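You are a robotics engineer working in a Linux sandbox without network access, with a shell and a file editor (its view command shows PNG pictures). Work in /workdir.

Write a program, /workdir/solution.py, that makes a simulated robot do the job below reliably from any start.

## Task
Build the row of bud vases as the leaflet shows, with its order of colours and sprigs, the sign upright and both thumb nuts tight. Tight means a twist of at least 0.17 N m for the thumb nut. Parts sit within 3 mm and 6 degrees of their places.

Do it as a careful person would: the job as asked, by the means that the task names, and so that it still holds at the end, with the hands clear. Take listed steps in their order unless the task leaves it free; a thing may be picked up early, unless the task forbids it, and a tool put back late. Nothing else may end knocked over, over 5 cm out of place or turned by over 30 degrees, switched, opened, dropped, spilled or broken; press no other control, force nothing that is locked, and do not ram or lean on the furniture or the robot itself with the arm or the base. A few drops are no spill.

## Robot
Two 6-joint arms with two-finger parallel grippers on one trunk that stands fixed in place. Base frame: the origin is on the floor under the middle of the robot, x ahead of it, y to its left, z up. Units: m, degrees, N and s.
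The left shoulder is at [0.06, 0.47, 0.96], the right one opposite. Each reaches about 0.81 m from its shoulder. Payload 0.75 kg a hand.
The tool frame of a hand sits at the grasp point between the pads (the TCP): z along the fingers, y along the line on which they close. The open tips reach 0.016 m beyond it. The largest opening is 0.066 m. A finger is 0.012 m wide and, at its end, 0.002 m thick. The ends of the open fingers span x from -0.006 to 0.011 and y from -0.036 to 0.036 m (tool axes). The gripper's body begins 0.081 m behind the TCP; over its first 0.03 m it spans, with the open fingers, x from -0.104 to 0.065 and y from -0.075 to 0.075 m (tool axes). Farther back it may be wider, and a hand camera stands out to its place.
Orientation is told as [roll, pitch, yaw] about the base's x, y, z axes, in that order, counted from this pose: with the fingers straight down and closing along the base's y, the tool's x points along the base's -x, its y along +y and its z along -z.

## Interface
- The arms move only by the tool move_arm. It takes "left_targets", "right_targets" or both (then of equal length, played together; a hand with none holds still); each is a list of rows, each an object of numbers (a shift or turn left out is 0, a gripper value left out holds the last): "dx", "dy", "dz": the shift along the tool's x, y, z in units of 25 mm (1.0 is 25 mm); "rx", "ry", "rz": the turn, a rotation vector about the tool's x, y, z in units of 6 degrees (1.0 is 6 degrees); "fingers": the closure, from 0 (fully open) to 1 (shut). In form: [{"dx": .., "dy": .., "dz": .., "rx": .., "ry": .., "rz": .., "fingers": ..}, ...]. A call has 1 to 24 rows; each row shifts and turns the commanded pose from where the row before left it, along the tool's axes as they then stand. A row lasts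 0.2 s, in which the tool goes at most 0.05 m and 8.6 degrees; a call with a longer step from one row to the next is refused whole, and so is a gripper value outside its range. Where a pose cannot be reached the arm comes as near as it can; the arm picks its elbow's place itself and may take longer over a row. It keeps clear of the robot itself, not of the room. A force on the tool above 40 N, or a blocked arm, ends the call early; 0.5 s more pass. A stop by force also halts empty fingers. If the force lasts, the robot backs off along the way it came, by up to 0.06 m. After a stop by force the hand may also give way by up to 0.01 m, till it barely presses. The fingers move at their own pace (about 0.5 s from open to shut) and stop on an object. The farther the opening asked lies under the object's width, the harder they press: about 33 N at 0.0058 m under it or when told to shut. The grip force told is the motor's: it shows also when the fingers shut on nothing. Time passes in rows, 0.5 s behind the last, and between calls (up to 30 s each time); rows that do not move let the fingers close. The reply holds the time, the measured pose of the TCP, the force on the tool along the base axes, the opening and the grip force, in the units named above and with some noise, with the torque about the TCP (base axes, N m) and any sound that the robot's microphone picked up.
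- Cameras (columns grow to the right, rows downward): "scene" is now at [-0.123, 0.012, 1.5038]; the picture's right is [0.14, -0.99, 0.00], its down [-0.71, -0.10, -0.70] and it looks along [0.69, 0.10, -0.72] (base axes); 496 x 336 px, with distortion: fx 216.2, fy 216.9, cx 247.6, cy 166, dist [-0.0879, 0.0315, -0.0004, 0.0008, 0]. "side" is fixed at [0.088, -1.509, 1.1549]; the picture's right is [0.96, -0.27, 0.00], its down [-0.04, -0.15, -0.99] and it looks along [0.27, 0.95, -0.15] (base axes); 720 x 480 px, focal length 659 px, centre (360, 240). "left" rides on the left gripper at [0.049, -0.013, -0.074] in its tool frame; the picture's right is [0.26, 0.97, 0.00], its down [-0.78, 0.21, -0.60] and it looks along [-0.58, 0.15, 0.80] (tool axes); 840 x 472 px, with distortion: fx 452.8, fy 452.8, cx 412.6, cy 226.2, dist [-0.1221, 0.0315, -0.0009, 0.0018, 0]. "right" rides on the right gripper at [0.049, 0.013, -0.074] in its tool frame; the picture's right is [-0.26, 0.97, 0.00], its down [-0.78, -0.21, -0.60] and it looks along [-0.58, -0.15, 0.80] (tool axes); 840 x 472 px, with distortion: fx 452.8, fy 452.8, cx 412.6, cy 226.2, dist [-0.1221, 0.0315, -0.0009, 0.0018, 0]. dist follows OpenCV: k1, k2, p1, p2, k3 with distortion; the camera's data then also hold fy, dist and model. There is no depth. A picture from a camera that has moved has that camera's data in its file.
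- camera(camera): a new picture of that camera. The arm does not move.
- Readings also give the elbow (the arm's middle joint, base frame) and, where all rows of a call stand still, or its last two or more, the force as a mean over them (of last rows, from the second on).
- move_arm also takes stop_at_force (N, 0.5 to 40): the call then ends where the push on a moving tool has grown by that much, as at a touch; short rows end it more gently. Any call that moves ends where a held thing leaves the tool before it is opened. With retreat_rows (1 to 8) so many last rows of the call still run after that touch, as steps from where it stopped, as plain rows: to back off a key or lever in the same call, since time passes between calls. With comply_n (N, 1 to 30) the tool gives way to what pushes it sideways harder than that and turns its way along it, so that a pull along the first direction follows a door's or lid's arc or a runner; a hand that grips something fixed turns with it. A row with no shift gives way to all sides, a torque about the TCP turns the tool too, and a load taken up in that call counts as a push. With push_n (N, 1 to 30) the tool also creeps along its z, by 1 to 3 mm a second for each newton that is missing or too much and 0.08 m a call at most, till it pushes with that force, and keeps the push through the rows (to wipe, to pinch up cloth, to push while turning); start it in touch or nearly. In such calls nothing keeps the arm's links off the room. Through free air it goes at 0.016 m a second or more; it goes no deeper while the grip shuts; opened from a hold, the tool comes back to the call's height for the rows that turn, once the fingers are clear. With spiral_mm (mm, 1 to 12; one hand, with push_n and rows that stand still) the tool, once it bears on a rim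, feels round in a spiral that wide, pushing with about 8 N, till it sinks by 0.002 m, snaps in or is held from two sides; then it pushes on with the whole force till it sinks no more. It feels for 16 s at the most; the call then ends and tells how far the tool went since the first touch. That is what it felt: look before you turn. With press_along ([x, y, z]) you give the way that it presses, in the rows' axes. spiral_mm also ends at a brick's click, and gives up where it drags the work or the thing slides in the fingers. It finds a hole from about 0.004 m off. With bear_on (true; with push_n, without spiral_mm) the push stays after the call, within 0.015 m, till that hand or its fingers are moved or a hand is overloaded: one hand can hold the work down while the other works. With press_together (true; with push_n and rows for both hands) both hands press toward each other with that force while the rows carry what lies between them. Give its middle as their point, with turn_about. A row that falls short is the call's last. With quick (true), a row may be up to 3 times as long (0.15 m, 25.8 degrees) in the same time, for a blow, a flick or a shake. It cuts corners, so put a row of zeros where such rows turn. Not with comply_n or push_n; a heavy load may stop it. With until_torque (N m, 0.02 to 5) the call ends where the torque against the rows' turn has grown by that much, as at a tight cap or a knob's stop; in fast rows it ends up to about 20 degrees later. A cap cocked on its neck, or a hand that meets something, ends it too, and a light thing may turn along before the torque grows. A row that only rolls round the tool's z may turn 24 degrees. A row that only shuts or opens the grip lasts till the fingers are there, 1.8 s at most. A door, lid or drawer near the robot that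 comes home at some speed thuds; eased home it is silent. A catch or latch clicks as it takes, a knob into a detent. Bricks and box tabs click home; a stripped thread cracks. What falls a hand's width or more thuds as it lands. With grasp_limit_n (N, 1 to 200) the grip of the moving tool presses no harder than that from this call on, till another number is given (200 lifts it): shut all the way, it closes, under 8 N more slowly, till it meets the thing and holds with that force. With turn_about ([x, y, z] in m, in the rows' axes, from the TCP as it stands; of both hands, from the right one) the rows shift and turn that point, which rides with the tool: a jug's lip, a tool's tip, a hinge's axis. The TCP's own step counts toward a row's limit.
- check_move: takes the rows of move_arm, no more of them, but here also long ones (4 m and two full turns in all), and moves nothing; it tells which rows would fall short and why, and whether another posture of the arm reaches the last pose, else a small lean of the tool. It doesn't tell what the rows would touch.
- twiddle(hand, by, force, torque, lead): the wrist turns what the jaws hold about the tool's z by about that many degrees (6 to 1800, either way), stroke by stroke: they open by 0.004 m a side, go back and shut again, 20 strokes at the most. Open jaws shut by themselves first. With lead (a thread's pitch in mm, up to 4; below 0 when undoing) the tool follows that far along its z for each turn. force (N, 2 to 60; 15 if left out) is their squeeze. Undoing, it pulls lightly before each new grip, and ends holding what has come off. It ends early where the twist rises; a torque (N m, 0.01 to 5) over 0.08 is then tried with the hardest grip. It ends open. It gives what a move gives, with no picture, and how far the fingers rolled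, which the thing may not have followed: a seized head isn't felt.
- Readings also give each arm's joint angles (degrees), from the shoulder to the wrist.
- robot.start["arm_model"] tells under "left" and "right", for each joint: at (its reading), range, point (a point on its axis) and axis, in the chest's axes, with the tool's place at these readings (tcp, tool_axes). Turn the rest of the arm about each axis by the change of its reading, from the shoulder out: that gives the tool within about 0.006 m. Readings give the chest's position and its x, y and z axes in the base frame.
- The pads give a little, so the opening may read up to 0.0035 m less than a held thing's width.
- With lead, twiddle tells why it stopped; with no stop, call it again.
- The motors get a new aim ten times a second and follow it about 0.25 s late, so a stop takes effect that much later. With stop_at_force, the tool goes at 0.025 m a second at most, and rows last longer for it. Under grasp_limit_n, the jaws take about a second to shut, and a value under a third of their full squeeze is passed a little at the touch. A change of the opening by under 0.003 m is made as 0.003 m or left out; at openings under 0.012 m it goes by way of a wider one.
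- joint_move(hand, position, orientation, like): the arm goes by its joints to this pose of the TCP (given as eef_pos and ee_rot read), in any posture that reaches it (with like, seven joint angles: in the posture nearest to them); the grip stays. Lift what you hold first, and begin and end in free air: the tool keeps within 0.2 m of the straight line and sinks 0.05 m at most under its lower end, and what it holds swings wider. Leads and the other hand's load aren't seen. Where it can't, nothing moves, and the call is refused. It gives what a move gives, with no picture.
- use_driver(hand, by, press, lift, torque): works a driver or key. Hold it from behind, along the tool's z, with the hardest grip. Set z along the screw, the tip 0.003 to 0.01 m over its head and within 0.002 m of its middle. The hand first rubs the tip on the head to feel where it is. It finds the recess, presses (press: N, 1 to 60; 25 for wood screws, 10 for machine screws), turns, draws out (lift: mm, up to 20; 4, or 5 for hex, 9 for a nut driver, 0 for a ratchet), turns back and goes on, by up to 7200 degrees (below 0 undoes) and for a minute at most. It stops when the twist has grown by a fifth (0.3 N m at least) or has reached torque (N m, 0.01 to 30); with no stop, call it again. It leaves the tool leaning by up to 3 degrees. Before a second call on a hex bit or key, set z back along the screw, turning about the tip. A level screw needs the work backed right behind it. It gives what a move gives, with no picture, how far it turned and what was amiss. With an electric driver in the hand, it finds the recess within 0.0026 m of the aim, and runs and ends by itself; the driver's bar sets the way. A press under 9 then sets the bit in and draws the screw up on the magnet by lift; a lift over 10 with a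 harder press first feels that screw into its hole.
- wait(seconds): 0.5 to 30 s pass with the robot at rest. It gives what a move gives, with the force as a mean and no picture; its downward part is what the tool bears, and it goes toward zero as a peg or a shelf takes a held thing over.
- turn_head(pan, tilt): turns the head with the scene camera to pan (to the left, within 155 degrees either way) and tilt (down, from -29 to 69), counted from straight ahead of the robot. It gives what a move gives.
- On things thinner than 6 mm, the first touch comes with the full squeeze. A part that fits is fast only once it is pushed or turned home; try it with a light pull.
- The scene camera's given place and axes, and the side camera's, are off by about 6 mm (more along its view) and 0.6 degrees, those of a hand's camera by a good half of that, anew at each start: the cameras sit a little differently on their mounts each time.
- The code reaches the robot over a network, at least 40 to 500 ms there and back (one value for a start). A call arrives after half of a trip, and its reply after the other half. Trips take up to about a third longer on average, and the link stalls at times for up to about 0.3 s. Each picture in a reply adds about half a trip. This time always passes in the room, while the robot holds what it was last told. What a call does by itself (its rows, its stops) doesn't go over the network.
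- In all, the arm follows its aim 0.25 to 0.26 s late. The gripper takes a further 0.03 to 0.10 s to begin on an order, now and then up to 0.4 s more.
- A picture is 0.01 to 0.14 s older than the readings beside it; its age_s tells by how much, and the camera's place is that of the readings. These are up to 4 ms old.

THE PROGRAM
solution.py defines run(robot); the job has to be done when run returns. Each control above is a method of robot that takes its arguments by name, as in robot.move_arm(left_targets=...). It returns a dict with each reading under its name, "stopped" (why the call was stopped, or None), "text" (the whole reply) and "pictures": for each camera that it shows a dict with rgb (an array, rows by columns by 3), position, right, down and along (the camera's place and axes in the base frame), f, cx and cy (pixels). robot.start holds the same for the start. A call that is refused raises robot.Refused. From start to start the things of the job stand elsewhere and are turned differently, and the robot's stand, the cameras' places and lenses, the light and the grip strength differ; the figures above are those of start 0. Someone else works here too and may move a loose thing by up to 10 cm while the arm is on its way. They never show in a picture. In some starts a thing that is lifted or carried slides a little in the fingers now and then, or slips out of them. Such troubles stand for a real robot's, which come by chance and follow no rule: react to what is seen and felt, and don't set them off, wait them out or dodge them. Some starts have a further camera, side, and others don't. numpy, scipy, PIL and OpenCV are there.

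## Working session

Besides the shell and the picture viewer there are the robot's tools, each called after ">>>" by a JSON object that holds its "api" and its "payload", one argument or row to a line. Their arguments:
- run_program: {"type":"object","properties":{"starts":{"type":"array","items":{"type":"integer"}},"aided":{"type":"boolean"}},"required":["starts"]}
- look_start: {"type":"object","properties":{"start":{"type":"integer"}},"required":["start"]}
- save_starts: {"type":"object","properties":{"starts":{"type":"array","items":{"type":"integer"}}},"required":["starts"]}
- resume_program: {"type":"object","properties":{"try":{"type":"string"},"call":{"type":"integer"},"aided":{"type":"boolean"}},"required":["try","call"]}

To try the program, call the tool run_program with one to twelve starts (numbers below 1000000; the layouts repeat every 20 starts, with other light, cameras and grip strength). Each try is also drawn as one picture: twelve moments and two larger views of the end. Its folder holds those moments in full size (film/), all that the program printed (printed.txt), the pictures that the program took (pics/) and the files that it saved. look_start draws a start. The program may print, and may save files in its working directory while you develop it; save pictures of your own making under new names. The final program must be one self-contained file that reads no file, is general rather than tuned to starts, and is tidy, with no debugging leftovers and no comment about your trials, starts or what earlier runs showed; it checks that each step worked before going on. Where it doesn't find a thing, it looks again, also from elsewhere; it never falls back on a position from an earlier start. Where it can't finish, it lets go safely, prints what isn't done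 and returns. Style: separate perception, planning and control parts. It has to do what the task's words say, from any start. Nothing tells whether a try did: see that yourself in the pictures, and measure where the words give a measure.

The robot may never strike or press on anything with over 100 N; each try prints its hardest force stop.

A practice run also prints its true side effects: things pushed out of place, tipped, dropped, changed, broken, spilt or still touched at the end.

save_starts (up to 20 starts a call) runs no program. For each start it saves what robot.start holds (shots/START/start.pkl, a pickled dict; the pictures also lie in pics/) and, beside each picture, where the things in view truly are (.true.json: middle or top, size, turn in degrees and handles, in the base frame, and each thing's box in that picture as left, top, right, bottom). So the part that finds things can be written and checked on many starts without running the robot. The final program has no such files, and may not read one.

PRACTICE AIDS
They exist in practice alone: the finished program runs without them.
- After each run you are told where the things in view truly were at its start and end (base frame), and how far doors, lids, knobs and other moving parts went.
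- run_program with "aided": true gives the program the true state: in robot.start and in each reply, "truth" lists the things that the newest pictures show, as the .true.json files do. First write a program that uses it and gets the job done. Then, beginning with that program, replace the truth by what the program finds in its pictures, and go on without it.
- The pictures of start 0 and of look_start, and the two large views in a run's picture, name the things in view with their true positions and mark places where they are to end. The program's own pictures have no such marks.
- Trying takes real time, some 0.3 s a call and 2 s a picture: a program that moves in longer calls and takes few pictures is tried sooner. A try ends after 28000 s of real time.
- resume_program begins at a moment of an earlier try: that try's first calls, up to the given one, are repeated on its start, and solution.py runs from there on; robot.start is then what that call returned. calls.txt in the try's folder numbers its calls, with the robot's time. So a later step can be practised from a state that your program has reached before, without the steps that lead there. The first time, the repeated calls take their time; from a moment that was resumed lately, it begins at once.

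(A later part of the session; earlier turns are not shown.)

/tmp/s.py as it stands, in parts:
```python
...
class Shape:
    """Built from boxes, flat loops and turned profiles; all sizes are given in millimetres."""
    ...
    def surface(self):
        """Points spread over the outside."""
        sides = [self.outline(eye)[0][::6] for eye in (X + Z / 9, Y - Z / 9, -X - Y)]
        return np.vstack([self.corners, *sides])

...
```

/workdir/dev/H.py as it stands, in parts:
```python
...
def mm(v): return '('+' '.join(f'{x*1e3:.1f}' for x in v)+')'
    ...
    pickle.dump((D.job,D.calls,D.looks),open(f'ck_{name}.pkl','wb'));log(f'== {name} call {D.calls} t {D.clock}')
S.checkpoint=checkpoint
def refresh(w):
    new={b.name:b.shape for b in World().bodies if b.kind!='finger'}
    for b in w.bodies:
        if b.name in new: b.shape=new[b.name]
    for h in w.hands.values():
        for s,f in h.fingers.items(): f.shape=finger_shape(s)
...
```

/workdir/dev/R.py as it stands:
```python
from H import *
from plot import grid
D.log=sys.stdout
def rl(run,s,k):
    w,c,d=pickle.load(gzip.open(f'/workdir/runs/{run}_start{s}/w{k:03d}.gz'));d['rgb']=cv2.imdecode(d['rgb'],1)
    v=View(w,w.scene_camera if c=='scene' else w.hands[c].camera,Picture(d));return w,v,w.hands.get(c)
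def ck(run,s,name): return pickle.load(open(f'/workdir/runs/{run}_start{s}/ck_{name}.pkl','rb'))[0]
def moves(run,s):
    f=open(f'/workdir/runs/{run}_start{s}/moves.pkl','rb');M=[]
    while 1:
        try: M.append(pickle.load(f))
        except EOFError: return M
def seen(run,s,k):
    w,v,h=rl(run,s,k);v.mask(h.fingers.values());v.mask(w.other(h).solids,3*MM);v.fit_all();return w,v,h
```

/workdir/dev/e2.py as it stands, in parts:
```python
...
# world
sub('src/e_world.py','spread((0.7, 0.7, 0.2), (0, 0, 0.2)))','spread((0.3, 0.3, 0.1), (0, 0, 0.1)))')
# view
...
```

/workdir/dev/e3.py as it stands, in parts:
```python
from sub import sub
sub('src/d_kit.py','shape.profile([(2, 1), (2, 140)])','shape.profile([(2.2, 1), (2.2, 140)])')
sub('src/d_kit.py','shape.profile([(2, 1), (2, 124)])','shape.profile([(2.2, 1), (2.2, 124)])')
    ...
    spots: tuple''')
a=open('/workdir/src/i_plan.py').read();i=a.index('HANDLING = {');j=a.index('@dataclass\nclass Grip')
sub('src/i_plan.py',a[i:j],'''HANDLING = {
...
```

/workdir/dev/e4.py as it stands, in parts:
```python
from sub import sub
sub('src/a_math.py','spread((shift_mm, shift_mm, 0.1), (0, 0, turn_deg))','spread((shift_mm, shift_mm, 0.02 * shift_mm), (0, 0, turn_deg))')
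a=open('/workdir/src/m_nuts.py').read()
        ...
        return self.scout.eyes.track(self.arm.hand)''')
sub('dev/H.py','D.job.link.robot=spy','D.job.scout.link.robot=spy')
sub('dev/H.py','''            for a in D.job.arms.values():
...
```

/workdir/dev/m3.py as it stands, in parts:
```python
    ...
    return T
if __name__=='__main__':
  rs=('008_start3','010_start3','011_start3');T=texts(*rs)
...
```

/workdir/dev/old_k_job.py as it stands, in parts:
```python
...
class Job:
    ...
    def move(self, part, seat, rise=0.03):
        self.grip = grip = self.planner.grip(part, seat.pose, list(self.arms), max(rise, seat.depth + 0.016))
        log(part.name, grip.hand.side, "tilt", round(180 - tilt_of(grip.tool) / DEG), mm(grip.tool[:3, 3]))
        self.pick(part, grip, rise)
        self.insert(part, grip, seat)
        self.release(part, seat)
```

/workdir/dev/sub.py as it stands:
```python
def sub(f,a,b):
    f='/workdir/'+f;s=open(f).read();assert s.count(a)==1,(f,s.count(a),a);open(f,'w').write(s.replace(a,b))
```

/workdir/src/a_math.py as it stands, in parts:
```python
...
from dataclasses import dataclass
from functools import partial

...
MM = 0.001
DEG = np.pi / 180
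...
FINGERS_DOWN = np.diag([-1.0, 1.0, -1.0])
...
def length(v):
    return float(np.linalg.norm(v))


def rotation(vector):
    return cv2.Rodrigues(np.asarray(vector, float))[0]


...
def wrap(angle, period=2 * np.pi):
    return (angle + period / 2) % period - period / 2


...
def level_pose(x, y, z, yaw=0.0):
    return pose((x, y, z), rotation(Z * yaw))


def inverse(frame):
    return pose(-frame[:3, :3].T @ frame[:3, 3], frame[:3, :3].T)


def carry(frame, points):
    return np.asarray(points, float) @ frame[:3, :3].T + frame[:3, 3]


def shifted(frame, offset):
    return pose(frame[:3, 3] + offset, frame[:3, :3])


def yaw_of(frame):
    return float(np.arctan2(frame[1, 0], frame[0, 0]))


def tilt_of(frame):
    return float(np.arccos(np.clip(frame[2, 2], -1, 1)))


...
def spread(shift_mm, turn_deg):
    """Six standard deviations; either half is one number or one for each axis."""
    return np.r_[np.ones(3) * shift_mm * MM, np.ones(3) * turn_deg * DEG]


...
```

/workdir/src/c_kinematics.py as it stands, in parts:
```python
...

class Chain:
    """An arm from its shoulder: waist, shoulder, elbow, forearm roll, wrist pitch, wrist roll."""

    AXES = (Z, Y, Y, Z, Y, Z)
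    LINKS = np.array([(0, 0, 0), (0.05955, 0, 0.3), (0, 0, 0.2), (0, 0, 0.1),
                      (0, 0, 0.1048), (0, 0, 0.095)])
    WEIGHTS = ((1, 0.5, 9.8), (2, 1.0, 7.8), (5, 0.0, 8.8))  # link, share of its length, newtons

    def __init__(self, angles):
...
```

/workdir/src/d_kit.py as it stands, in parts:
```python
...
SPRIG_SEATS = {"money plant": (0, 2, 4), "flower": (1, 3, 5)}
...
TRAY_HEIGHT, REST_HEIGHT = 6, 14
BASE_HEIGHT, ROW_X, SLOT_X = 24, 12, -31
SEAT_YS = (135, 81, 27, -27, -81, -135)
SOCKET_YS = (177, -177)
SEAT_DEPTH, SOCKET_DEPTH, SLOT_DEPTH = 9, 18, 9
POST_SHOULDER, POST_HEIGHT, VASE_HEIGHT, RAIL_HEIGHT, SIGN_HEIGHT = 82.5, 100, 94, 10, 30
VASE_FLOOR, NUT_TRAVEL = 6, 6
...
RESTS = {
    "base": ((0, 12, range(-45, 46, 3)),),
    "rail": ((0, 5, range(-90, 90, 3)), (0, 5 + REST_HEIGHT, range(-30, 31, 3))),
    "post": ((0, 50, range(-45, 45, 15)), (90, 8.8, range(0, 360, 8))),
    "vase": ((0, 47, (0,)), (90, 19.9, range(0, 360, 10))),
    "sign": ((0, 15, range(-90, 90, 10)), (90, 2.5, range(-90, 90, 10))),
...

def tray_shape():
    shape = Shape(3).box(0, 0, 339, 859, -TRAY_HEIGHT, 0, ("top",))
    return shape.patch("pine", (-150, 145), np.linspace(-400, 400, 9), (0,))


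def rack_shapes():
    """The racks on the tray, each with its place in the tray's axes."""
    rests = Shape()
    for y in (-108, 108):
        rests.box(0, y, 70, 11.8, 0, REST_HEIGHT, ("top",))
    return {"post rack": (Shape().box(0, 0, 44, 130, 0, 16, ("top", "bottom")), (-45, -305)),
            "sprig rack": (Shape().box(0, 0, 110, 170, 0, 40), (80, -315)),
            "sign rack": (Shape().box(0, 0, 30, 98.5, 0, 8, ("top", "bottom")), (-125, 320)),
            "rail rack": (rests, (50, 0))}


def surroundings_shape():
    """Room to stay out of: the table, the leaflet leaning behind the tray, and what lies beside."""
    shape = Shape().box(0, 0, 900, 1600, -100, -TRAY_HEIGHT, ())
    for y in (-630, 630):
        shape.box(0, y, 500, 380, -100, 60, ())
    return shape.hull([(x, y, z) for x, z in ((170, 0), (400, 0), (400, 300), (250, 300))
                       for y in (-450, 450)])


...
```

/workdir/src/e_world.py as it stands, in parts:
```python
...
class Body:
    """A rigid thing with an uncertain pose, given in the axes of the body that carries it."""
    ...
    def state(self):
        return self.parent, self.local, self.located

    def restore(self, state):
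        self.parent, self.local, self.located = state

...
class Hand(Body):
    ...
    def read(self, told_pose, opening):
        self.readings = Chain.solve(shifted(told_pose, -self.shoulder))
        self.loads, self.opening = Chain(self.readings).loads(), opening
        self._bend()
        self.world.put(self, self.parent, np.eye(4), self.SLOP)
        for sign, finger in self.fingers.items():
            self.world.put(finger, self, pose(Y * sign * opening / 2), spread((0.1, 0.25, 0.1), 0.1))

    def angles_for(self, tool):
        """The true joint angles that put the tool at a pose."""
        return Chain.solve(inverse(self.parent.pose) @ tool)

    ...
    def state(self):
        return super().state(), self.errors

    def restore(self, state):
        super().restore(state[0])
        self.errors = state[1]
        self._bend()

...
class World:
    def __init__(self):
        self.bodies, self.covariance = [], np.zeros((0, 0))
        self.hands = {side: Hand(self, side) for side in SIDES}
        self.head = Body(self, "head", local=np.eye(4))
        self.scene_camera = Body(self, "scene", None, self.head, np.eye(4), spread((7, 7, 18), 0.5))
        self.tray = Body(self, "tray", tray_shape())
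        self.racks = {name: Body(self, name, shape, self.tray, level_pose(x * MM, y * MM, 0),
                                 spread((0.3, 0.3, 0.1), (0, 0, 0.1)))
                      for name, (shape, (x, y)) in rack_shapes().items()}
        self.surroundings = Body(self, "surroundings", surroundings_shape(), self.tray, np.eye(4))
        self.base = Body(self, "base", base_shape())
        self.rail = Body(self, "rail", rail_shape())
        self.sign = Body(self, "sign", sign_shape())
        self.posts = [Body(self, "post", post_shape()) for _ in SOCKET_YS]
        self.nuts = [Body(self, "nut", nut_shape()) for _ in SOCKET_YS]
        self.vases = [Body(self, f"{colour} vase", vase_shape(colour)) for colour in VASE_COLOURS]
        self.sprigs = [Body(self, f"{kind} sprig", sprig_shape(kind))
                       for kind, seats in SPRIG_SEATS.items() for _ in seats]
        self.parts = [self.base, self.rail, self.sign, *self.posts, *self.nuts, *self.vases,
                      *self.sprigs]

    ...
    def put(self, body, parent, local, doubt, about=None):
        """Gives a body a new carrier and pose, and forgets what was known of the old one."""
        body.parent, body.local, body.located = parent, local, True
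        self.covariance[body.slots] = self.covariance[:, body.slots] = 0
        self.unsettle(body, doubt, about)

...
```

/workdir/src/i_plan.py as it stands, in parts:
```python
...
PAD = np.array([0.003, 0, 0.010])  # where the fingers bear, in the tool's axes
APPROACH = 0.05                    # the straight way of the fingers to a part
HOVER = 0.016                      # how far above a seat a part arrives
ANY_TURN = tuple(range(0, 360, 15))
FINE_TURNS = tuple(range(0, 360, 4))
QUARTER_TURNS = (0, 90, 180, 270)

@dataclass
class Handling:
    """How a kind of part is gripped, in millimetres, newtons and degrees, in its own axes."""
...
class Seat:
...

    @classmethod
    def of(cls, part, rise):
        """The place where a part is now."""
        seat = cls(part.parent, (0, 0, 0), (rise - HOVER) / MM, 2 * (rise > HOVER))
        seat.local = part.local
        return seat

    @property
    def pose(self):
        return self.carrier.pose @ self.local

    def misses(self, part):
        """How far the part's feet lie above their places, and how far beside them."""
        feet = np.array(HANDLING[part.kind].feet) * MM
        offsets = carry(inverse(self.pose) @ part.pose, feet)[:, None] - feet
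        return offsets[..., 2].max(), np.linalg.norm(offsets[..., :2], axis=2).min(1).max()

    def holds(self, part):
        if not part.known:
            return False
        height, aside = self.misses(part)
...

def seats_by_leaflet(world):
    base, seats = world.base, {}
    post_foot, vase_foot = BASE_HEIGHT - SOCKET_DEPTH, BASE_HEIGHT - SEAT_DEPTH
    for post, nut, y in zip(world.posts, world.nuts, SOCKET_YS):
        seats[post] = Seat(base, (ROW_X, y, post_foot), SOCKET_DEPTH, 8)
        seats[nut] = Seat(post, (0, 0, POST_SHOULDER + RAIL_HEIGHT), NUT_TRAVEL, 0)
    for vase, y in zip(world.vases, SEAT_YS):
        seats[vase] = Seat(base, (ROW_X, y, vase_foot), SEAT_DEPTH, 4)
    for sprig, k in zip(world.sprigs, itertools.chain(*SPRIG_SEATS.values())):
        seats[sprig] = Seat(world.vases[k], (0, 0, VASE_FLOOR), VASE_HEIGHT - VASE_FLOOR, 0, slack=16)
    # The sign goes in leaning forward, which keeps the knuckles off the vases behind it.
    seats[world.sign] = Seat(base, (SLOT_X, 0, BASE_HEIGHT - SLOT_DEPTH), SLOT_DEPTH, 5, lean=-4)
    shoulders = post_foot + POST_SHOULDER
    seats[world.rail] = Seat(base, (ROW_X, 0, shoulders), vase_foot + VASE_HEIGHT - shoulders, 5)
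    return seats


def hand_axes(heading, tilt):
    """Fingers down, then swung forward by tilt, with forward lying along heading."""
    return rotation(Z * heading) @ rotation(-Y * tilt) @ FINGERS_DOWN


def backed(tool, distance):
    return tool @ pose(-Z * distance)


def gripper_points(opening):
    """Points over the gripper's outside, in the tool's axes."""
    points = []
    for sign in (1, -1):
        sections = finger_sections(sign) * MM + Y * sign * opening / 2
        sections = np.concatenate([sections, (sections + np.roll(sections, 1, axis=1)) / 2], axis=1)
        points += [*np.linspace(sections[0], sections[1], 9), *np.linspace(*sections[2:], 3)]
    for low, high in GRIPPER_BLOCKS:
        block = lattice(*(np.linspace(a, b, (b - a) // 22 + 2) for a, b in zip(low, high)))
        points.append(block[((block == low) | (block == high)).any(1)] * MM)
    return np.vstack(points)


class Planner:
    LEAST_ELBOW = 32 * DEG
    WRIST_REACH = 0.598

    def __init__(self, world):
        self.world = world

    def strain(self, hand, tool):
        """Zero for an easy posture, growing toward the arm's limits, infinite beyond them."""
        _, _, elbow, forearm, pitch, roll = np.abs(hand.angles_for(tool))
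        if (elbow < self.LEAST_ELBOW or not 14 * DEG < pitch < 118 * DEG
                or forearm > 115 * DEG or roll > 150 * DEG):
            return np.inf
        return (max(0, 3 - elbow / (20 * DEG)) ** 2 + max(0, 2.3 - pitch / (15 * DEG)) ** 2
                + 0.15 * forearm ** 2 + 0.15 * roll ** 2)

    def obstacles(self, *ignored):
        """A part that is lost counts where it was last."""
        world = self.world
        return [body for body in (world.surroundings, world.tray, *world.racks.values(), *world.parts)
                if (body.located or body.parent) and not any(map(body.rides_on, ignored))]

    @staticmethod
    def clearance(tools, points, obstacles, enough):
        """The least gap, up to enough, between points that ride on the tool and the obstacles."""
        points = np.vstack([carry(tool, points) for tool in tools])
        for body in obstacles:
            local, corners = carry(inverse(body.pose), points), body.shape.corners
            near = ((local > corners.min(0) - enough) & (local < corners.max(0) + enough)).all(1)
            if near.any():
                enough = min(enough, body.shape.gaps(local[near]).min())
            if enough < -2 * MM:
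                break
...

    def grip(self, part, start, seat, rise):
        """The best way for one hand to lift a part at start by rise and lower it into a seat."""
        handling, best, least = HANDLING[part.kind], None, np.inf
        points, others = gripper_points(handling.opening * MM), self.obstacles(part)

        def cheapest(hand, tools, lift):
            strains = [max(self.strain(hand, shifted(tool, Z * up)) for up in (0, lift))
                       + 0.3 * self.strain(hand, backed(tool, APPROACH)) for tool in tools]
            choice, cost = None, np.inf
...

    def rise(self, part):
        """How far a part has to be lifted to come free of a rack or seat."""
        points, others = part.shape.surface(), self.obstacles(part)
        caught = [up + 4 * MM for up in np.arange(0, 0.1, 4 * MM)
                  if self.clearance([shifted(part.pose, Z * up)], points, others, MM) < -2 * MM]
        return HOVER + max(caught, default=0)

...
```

View /workdir/dev/m.png

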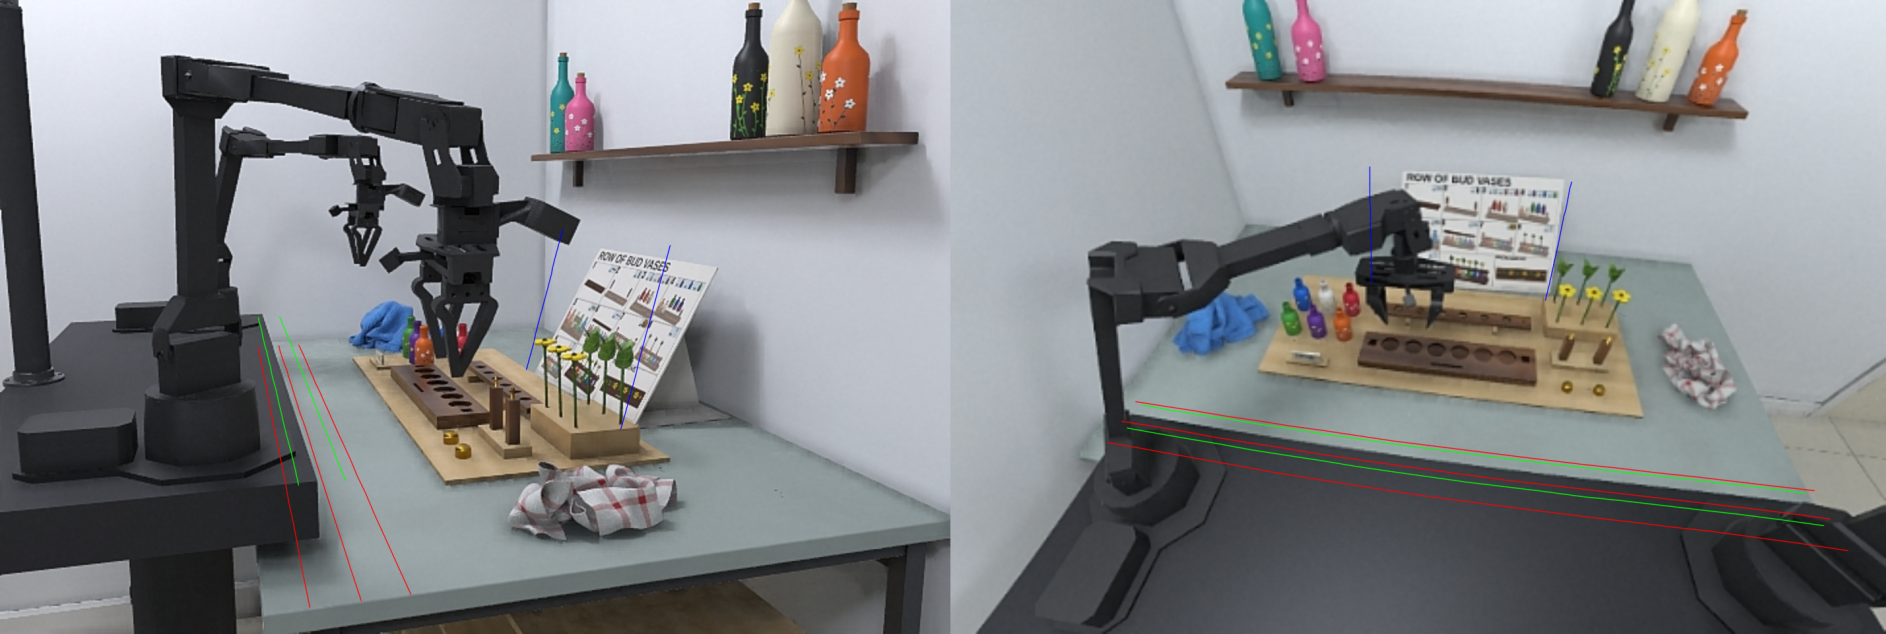

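```bash
cd /workdir; cat > dev/e1.py <<'E'
from sub import sub
import re
# ---- kit and robot
sub('src/a_math.py','from functools import partial','from functools import cache, partial')
s=open('/workdir/src/d_kit.py').read().replace('2.2, 1)','2, 1)').replace('(2.2, 1','(2, 1');open('/workdir/src/d_kit.py','w').write(s)
sub('src/d_kit.py','''((170, 0), (400, 0), (400, 300), (250, 300))
                       for y in (-450, 450)])''','''((170, 0), (400, 0), (400, 300), (290, 300))
                       for y in (-270, 270)])''')
sub('src/d_kit.py','''def tray_shape():''','''def resting(part, pitch, height, turn):
    """The pose of a part that rests with its middle over the origin."""
    axes = rotation(Z * turn * DEG) @ rotation(Y * pitch * DEG)
    return pose(Z * height * MM, axes) @ pose(-part.shape.middle)


def tray_shape():''')
sub('src/c_kinematics.py','''class Chain:''','''def platform_shape():
    shape = Shape().box(-60, 0, 480, 1300, 760, 840, ())
    for y in (-470, 470):
        shape.box(60, y, 170, 170, 840, 1000, ())
    return shape


class Chain:''')
sub('src/e_world.py','''        self.head = Body(''','''        self.platform = Body(self, "platform", platform_shape(), local=np.eye(4))
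        self.head = Body(''')
sub('src/e_world.py','''    @property
    def known(self):''','''    @property
    def middle(self):
        return carry(self.pose, self.shape.middle)

    @property
    def known(self):''')

s=open('/workdir/src/i_plan.py').read()
a=s.index('@dataclass\nclass Handling');b=s.index('def seats_by_leaflet')
s=s[:a]+'''def hand_axes(heading, tilt):
    """Fingers down, then swung forward by tilt, with forward lying along heading."""
    return rotation(Z * heading) @ rotation(-Y * tilt) @ FINGERS_DOWN


@dataclass(eq=False)
class Hold:
    tool: np.ndarray  # in the part's axes
    cost: float


def holds(spots, tilts, heading=0):
    """Every way to have the pads at one of the spots with one of the tilts; the first is the best."""
    result = []
    for spot, tilt in itertools.product(spots, tilts):
        tool = pose(np.array(spot) * MM, hand_axes(heading * DEG, tilt * DEG)) @ pose(-PAD)
        off = length(np.subtract(spot, spots[0])) / 35
        result.append(Hold(tool, ((tilt - tilts[0]) / 30) ** 2 + off + off ** 2))
    return result


def makeshifts(heights, tilts):
    """Holds, tilted either way, that only serve to turn a part over or to draw it nearer."""
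    spots = [(0, 0, height) for height in heights]
    return [Hold(hold.tool, 4) for hold in holds(spots, (*tilts, *np.negative(tilts)))]


@dataclass
class Handling:
    """How a kind of part is gripped, in millimetres, newtons and degrees, in its own axes."""
    width: float
    openings: tuple            # to come to it, and to leave it
    force: float
    play: float                # how far it may slide down and still be held well
    turns: tuple               # those about its upright axis that leave it as good as before
    holds: list
    makeshifts: list = ()
    feet: tuple = ((0, 0, 0),)
    shut: float = 0            # the opening asked for, which spares a thin part the full squeeze

    @property
    def slim(self):
        """The camera of the hand that holds such a part cannot tell how it lies."""
        return self.width < 10


HANDLING = {
    "post": Handling(18, (36, 36), 30, 11, QUARTER_TURNS, holds([(0, 0, 66)], (15, 0, 30, 45, 60)),
                     makeshifts((62, 40), (50, 65, 90))),
    "vase": Handling(17.6, (34, 34), 20, 8, ANY_TURN, holds([(0, 0, 82)], (25, 15, 35, 45, 55, 65)),
                     makeshifts((80,), (45, 65, 90, 125))),
    "sign": Handling(5, (26, 12), 35, 6, (0, 180), holds([(0, 0, 27)], (8, 0, 15, 22, 30), 90),
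                     feet=((0, 33, 0), (0, -33, 0))),
    "rail": Handling(38, (54, 54), 60, 4, (0, 180),
                     holds([(0, y, 8) for y in (-54, -70, -86, 0)], (35, 20, 30, 40, 45, 50), 90),
                     feet=((0, 177, 0), (0, -177, 0))),
    "nut": Handling(24, (36, 36), 30, 4, ANY_TURN, holds([(-2, 0, 9.5)], (0,)),
                    makeshifts((12,), (25, 40, 50)) + makeshifts((8,), (90,))
                    + makeshifts((4,), (130, 140, 165))),
    "sprig": Handling(4, (14, 14), 8, 25, FINE_TURNS,
                      holds([(0, 0, 108), (0, 0, 114)], (60, 52, 45, 68, 76)),
                      makeshifts((90,), (50, 90, 125)), shut=1.8),
}


class Seat:
    """A place for a part: it enters depth above that, leaning by lean, and is pressed with force."""

    def __init__(self, carrier, local, depth=0.0, force=0, slack=2.2, lean=0):
        self.carrier, self.local, self.force = carrier, local, force
        self.depth, self.slack, self.lean = depth * MM, slack * MM, lean * DEG

    @property
    def pose(self):
        return self.carrier.pose @ self.local

    @property
    def entry(self):
        return self.pose @ pose(axes=rotation(Y * self.lean))

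    def misses(self, part):
        """How far the part's feet lie above their places, and how far beside them."""
        feet = np.array(HANDLING[part.kind].feet) * MM
        offsets = carry(inverse(self.carrier.pose) @ part.pose, feet)[:, None] - carry(self.local, feet)
        return offsets[..., 2].max(), np.linalg.norm(offsets[..., :2], axis=2).min(1).max()

    def holds(self, part):
        if not part.known:
            return False
        height, aside = self.misses(part)
        own, turns = inverse(self.pose) @ part.pose, np.array(HANDLING[part.kind].turns) * DEG
        askew = np.abs(wrap(yaw_of(own) - turns)).min() if len(turns) <= 4 else 0
        lean = 20 * DEG if self.slack > 5 * MM else 6 * DEG + abs(self.lean) * part.held
        return max(abs(height), aside) < self.slack + 0.8 * MM and max(askew, tilt_of(own)) < lean


@dataclass
class Move:
    """How a hand takes a part to a seat."""
    hand: Hand
    tool: np.ndarray  # in the part's axes
    seat: Seat
    turn: np.ndarray  # of the part against the seat's axes
    cost: float = 0.0


'''+s[b:]
a=s.index('def seats_by_leaflet');b=s.index('def backed')
s=s[:a]+'''def seats_by_leaflet(world):
    def at(*place):
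        return pose(np.array(place) * MM)

    base, seats = world.base, {}
    post_foot, vase_foot = BASE_HEIGHT - SOCKET_DEPTH, BASE_HEIGHT - SEAT_DEPTH
    for post, nut, y in zip(world.posts, world.nuts, SOCKET_YS):
        seats[post] = Seat(base, at(ROW_X, y, post_foot), SOCKET_DEPTH, 8)
        seats[nut] = Seat(post, at(0, 0, POST_SHOULDER + RAIL_HEIGHT), NUT_TRAVEL)
    for vase, y in zip(world.vases, SEAT_YS):
        seats[vase] = Seat(base, at(ROW_X, y, vase_foot), SEAT_DEPTH, 4)
    for sprig, k in zip(world.sprigs, itertools.chain(*SPRIG_SEATS.values())):
        seats[sprig] = Seat(world.vases[k], at(0, 0, VASE_FLOOR), VASE_HEIGHT - VASE_FLOOR, slack=16)
    # The sign goes in leaning forward, which keeps the knuckles off the vases behind it.
    seats[world.sign] = Seat(base, at(SLOT_X, 0, BASE_HEIGHT - SLOT_DEPTH), SLOT_DEPTH, 5, lean=-4)
    shoulders = post_foot + POST_SHOULDER
    seats[world.rail] = Seat(base, at(ROW_X, 0, shoulders), vase_foot + VASE_HEIGHT - shoulders, 5)
    return seats


'''+s[b:]
s=s.replace('def gripper_points(opening):','@cache\ndef gripper_points(opening):')
a=s.index('class Planner:');b=s.index('    @staticmethod\n    def clearance')
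s=s[:a]+'''class Planner:
    WRIST_REACH = 0.598
    STOPOVER_COST = 3

    def __init__(self, world):
        self.world = world

    @staticmethod
    def strain(hand, tool):
        """Zero for an easy posture, growing toward the arm's limits, infinite beyond them."""
        readings = (hand.angles_for(tool) - hand.errors[:6]) / DEG
        _, shoulder, elbow, forearm, pitch, roll = np.abs(readings)
        if shoulder > 69 or not 32 < elbow < 150 or forearm > 115 or not 14 < pitch < 120 or roll > 155:
            return np.inf
        return (max(0, shoulder / 2.5 - 26) ** 2 + max(0, 3 - elbow / 20) ** 2
                + max(0, 2.3 - pitch / 15) ** 2 + (forearm / 148) ** 2 + (roll / 148) ** 2)

    def obstacles(self, *ignored):
        """A part that is lost counts where it was last."""
        world = self.world
        bodies = world.surroundings, world.platform, world.tray, *world.racks.values(), *world.parts
        return [body for body in bodies
                if (body.located or body.parent) and not any(map(body.rides_on, ignored))]

'''+s[b:]
a=s.index('    def grip(self');b=s.index('    def rise(self')
s=s[:a]+'''    def next_move(self, part, origin, goal):
        """The first move on the best way to a goal, with as few stopovers on the table as will do."""
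        handling, reach, ahead = HANDLING[part.kind], cache(partial(self._reach, part)), {goal: 0.0}

        def best_from(start):
            moves = []
            for seat, hand in itertools.product(ahead, self.world.hands.values()):
                for hold in [*handling.holds, *(() if seat is goal else handling.makeshifts)]:
                    placing, turn = reach(seat, hand, hold, handling.openings[seat is goal])
                    if placing < np.inf:
                        taking, taken = reach(start, hand, hold, handling.openings[0])
                        if taking < np.inf:
                            moves.append(Move(hand, taken @ hold.tool, seat, turn @ taken.T,
                                              taking + hold.cost + placing + ahead[seat]))
            return min(moves, key=lambda move: move.cost, default=None)

        standing, lying = self._stopovers(part)
        for stops in ([], standing, standing + lying, standing + lying, lying):
            onward = {stop: best_from(stop) for stop in stops}
            ahead.update({stop: move.cost + self.STOPOVER_COST for stop, move in onward.items() if move})
            if move := best_from(origin):
                return move
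        return None

    def set_down(self, part, seats):
        """The move to the first of the seats, or else a stopover, that suits a part as it is held."""
        hold = Hold(inverse(part.local), 0)
        for seat in itertools.chain(seats, *self._stopovers(part)):
            cost, turn = self._reach(part, seat, part.parent, hold, HANDLING[part.kind].openings[1])
            if cost < np.inf:
                return Move(part.parent, hold.tool, seat, turn)
        return None

    def _reach(self, part, seat, hand, hold, opening):
        """The cost of a hold at a seat, with its ways in and out, and the part's best turn for it."""
        lift, options = seat.depth + HOVER, []
        for angle in HANDLING[part.kind].turns:
            turn = level_pose(0, 0, 0, angle * DEG)
            tool = seat.entry @ turn @ hold.tool
            if tool[2, 2] < -0.1 and abs(tool[2, 1]) < 0.3:
                strain = max(self.strain(hand, shifted(tool, Z * up)) for up in (0, lift))
                strain += 0.3 * self.strain(hand, backed(tool, APPROACH)) + (tool[2, 1] / 0.25) ** 2
                options.append((strain, tool, turn))
        best, points, others = (np.inf, None), gripper_points(opening * MM), self.obstacles(part)
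        for strain, tool, turn in sorted(options, key=lambda option: option[0]):
            if strain >= best[0]:
                break
            way = [backed(tool, APPROACH * share) for share in (0, 0.2, 0.5, 1)]
            way += [shifted(way[-1], Z * up) for up in (0.015, 0.04)]
            way += [shifted(tool, Z * lift * share) for share in (0.2, 0.5, 1)]
            gap = self.clearance(way, points, others, 0.012)
            cost = strain + 3 * (1 - gap / 0.012) ** 2
            if gap > MM and cost < best[0]:
                best = cost, turn
        return best

    def _stopovers(self, part):
        """Free seats on the table before the tray: those to stand a part on, and those to lay it on."""
        points, others, stops = part.shape.surface(), self.obstacles(part), ([], [])
        for pitch, height, _ in RESTS[part.kind]:
            for turn in range(0, 360, 30) if pitch % 180 else (0,):
                attitude = resting(part, pitch, height, turn)
                x = -192 * MM - carry(attitude, points)[:, 0].max()
                for y in (-20, -250, 210) if pitch else (-20, 20, -60, 70, -110, -250, 210):
                    local = shifted(attitude, (x, y * MM, -TRAY_HEIGHT * MM))
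                    stop = Seat(self.world.tray, local, slack=8)
                    if self.clearance([stop.pose], points, others[1:], 0.03) > 0.02:
                        stops[pitch > 0].append(stop)
        return stops

    def origin(self, part):
        """The seat that a part is in now."""
        depth = (self.rise(part) - HOVER) / MM
        return Seat(part.parent, part.local, depth, 2, 3) if depth else Seat(part.parent, part.local, slack=8)

'''+s[b:]
open('/workdir/src/i_plan.py','w').write(s)
sub('src/e_world.py','''    @property
    def known(self):''','''    @property
    def held(self):
        return isinstance(self.parent, Hand)

    @property
    def known(self):''')
E
cd dev; python3 e1.py; grep -n "2, 1" ../src/d_kit.py | tail -3
python3 - <<'E'
from sub import sub
sub('dev/H.py','''def refresh(w):
''','''def refresh(w):
    if not hasattr(w,'platform'): w.platform=Body(w,'platform',platform_shape(),local=np.eye(4))
''')
sub('dev/H.py','''S.checkpoint=checkpoint''','''S.checkpoint=checkpoint
class Grip: pass
S.Grip=Grip''')
E
cat > u7.py <<'E'
from R import *
def txt(m,goal): return m and f"{m.hand.side[0]} tilt {np.sign(-m.tool[2,0]+1e-6)*(180-tilt_of(m.tool)/DEG):.0f} {mm(carry(m.tool,PAD))} c{m.cost:.1f}"+('' if m.seat is goal else f' via {mm(m.seat.local[:3,3])}{tilt_of(m.seat.local)/DEG:.0f}')
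def chain(w,p,part,goal):
    out=[];st=w.state()
    for _ in range(6):
        t=time.time();m=p.next_move(part,p.origin(part),goal);out.append(f'{txt(m,goal)} [{time.time()-t:.1f}s]')
        if not m or m.seat is goal: break
        w.put(part,m.seat.carrier,m.seat.local@m.turn,spread(.1,.1))
    w.restore(st);return ' -> '.join(out)
if __name__=='__main__':
  for run,s in (('022',4),('024',17)):
    j=ck(run,s,'s20');w=j.world;refresh(w);p=Planner(w);seats=seats_by_leaflet(w)
    w.put(w.rail,w.racks['rail rack'],pose((0,0,.014)),spread(.1,.1))
    for part in (*w.posts,*w.vases,w.sign,w.rail,*w.nuts,*w.sprigs):
        print(part.name,round(p.rise(part)*1e3),chain(w,p,part,seats[part]))
        w.put(part,seats[part].carrier,seats[part].local,spread(.1,.1))
E
ls ../runs/022_start4/ck_s2*; python3 u7.py
```

```text
83:    return shape.patch("walnut", (-12, 12), (-188, -108, -54, 0, 54, 108, 188), (RAIL_HEIGHT - 2,))
116:        shape.profile([(2, 1), (2, 140)]).drum(19, 141, 148)
118:    shape.profile([(2, 1), (2, 124)]).drum(8, 124, 140).drum(13, 140, 155).drum(19, 155, 172)
../runs/022_start4/ck_s2.pkl
../runs/022_start4/ck_s20.pkl
post 32 r tilt 15 (0.0 0.0 66.0) c3.4 via (-200.8 -20.0 -6.0)0 [1.0s] -> l tilt 15 (0.0 0.0 66.0) c0.2 [0.1s]
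post 32 r tilt 15 (0.0 0.0 66.0) c0.2 [0.1s]
red vase 16 l tilt 25 (0.0 0.0 82.0) c0.1 [0.3s]
orange vase 16 l tilt 15 (0.0 0.0 82.0) c0.1 [0.4s]
white vase 16 l tilt 25 (0.0 0.0 82.0) c0.1 [0.3s]
green vase 16 l tilt 25 (0.0 0.0 82.0) c0.3 [0.3s]
blue vase 16 l tilt 35 (0.0 0.0 82.0) c0.9 [0.3s]
purple vase 16 l tilt 45 (0.0 0.0 82.0) c2.9 [0.3s]
sign 24 l tilt 0 (-0.0 0.0 27.0) c1.9 [0.1s]
rail 16 l tilt 45 (0.0 70.0 8.0) c3.3 [0.4s]
nut 16 r tilt 0 (-1.7 -1.0 9.5) c9.0 via (-204.1 -20.0 -6.0)0 [3.9s] -> l tilt 0 (0.0 2.0 9.5) c3.0 [0.3s]
nut 16 r tilt 0 (-1.7 -1.0 9.5) c3.0 [0.3s]
money plant sprig 56 r tilt 68 (0.0 0.0 108.0) c2.7 [0.8s]
money plant sprig 56 r tilt 45 (0.0 0.0 108.0) c1.5 [2.1s]
money plant sprig 56 r tilt 45 (0.0 0.0 114.0) c2.3 [2.2s]
flower sprig 56 r tilt 68 (-0.0 0.0 108.0) c2.4 [2.0s]
flower sprig 56 r tilt 52 (0.0 0.0 108.0) c1.7 [1.5s]
flower sprig 56 r tilt 45 (0.0 0.0 108.0) c1.7 [1.2s]
post 36 l tilt 15 (0.0 0.0 66.0) c0.4 [0.1s]
post 32 r tilt 15 (0.0 0.0 66.0) c0.2 [0.1s]
red vase 16 l tilt 15 (0.0 0.0 82.0) c0.1 [0.3s]
orange vase 16 l tilt 15 (0.0 0.0 82.0) c0.1 [0.4s]
white vase 16 l tilt 15 (-0.0 0.0 82.0) c0.1 [0.3s]
green vase 16 l tilt 25 (0.0 0.0 82.0) c0.5 [0.3s]
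blue vase 16 l tilt 35 (-0.0 0.0 82.0) c0.8 [0.3s]
purple vase 16 l tilt 35 (0.0 0.0 82.0) c2.6 [0.3s]
sign 24 l tilt 0 (-0.0 0.0 27.0) c1.3 [0.1s]
rail 16 l tilt 35 (0.0 54.0 8.0) c1.1 [0.5s]
nut 16 r tilt 0 (-1.9 -0.5 9.5) c9.0 via (-204.1 -20.0 -6.0)0 [3.7s] -> l tilt 0 (0.5 1.9 9.5) c3.0 [0.2s]
nut 16 r tilt 0 (-1.7 -1.0 9.5) c3.0 [0.2s]
money plant sprig 56 r tilt 60 (0.0 0.0 108.0) c2.2 [0.9s]
money plant sprig 56 r tilt 45 (0.0 0.0 108.0) c1.5 [2.2s]
money plant sprig 56 r tilt 45 (0.0 0.0 114.0) c2.2 [2.3s]
flower sprig 56 r tilt 68 (-0.0 0.0 108.0) c2.3 [2.2s]
flower sprig 56 r tilt 52 (0.0 0.0 108.0) c1.8 [1.6s]
flower sprig 56 r tilt 45 (0.0 0.0 108.0) c1.8 [1.5s]
```

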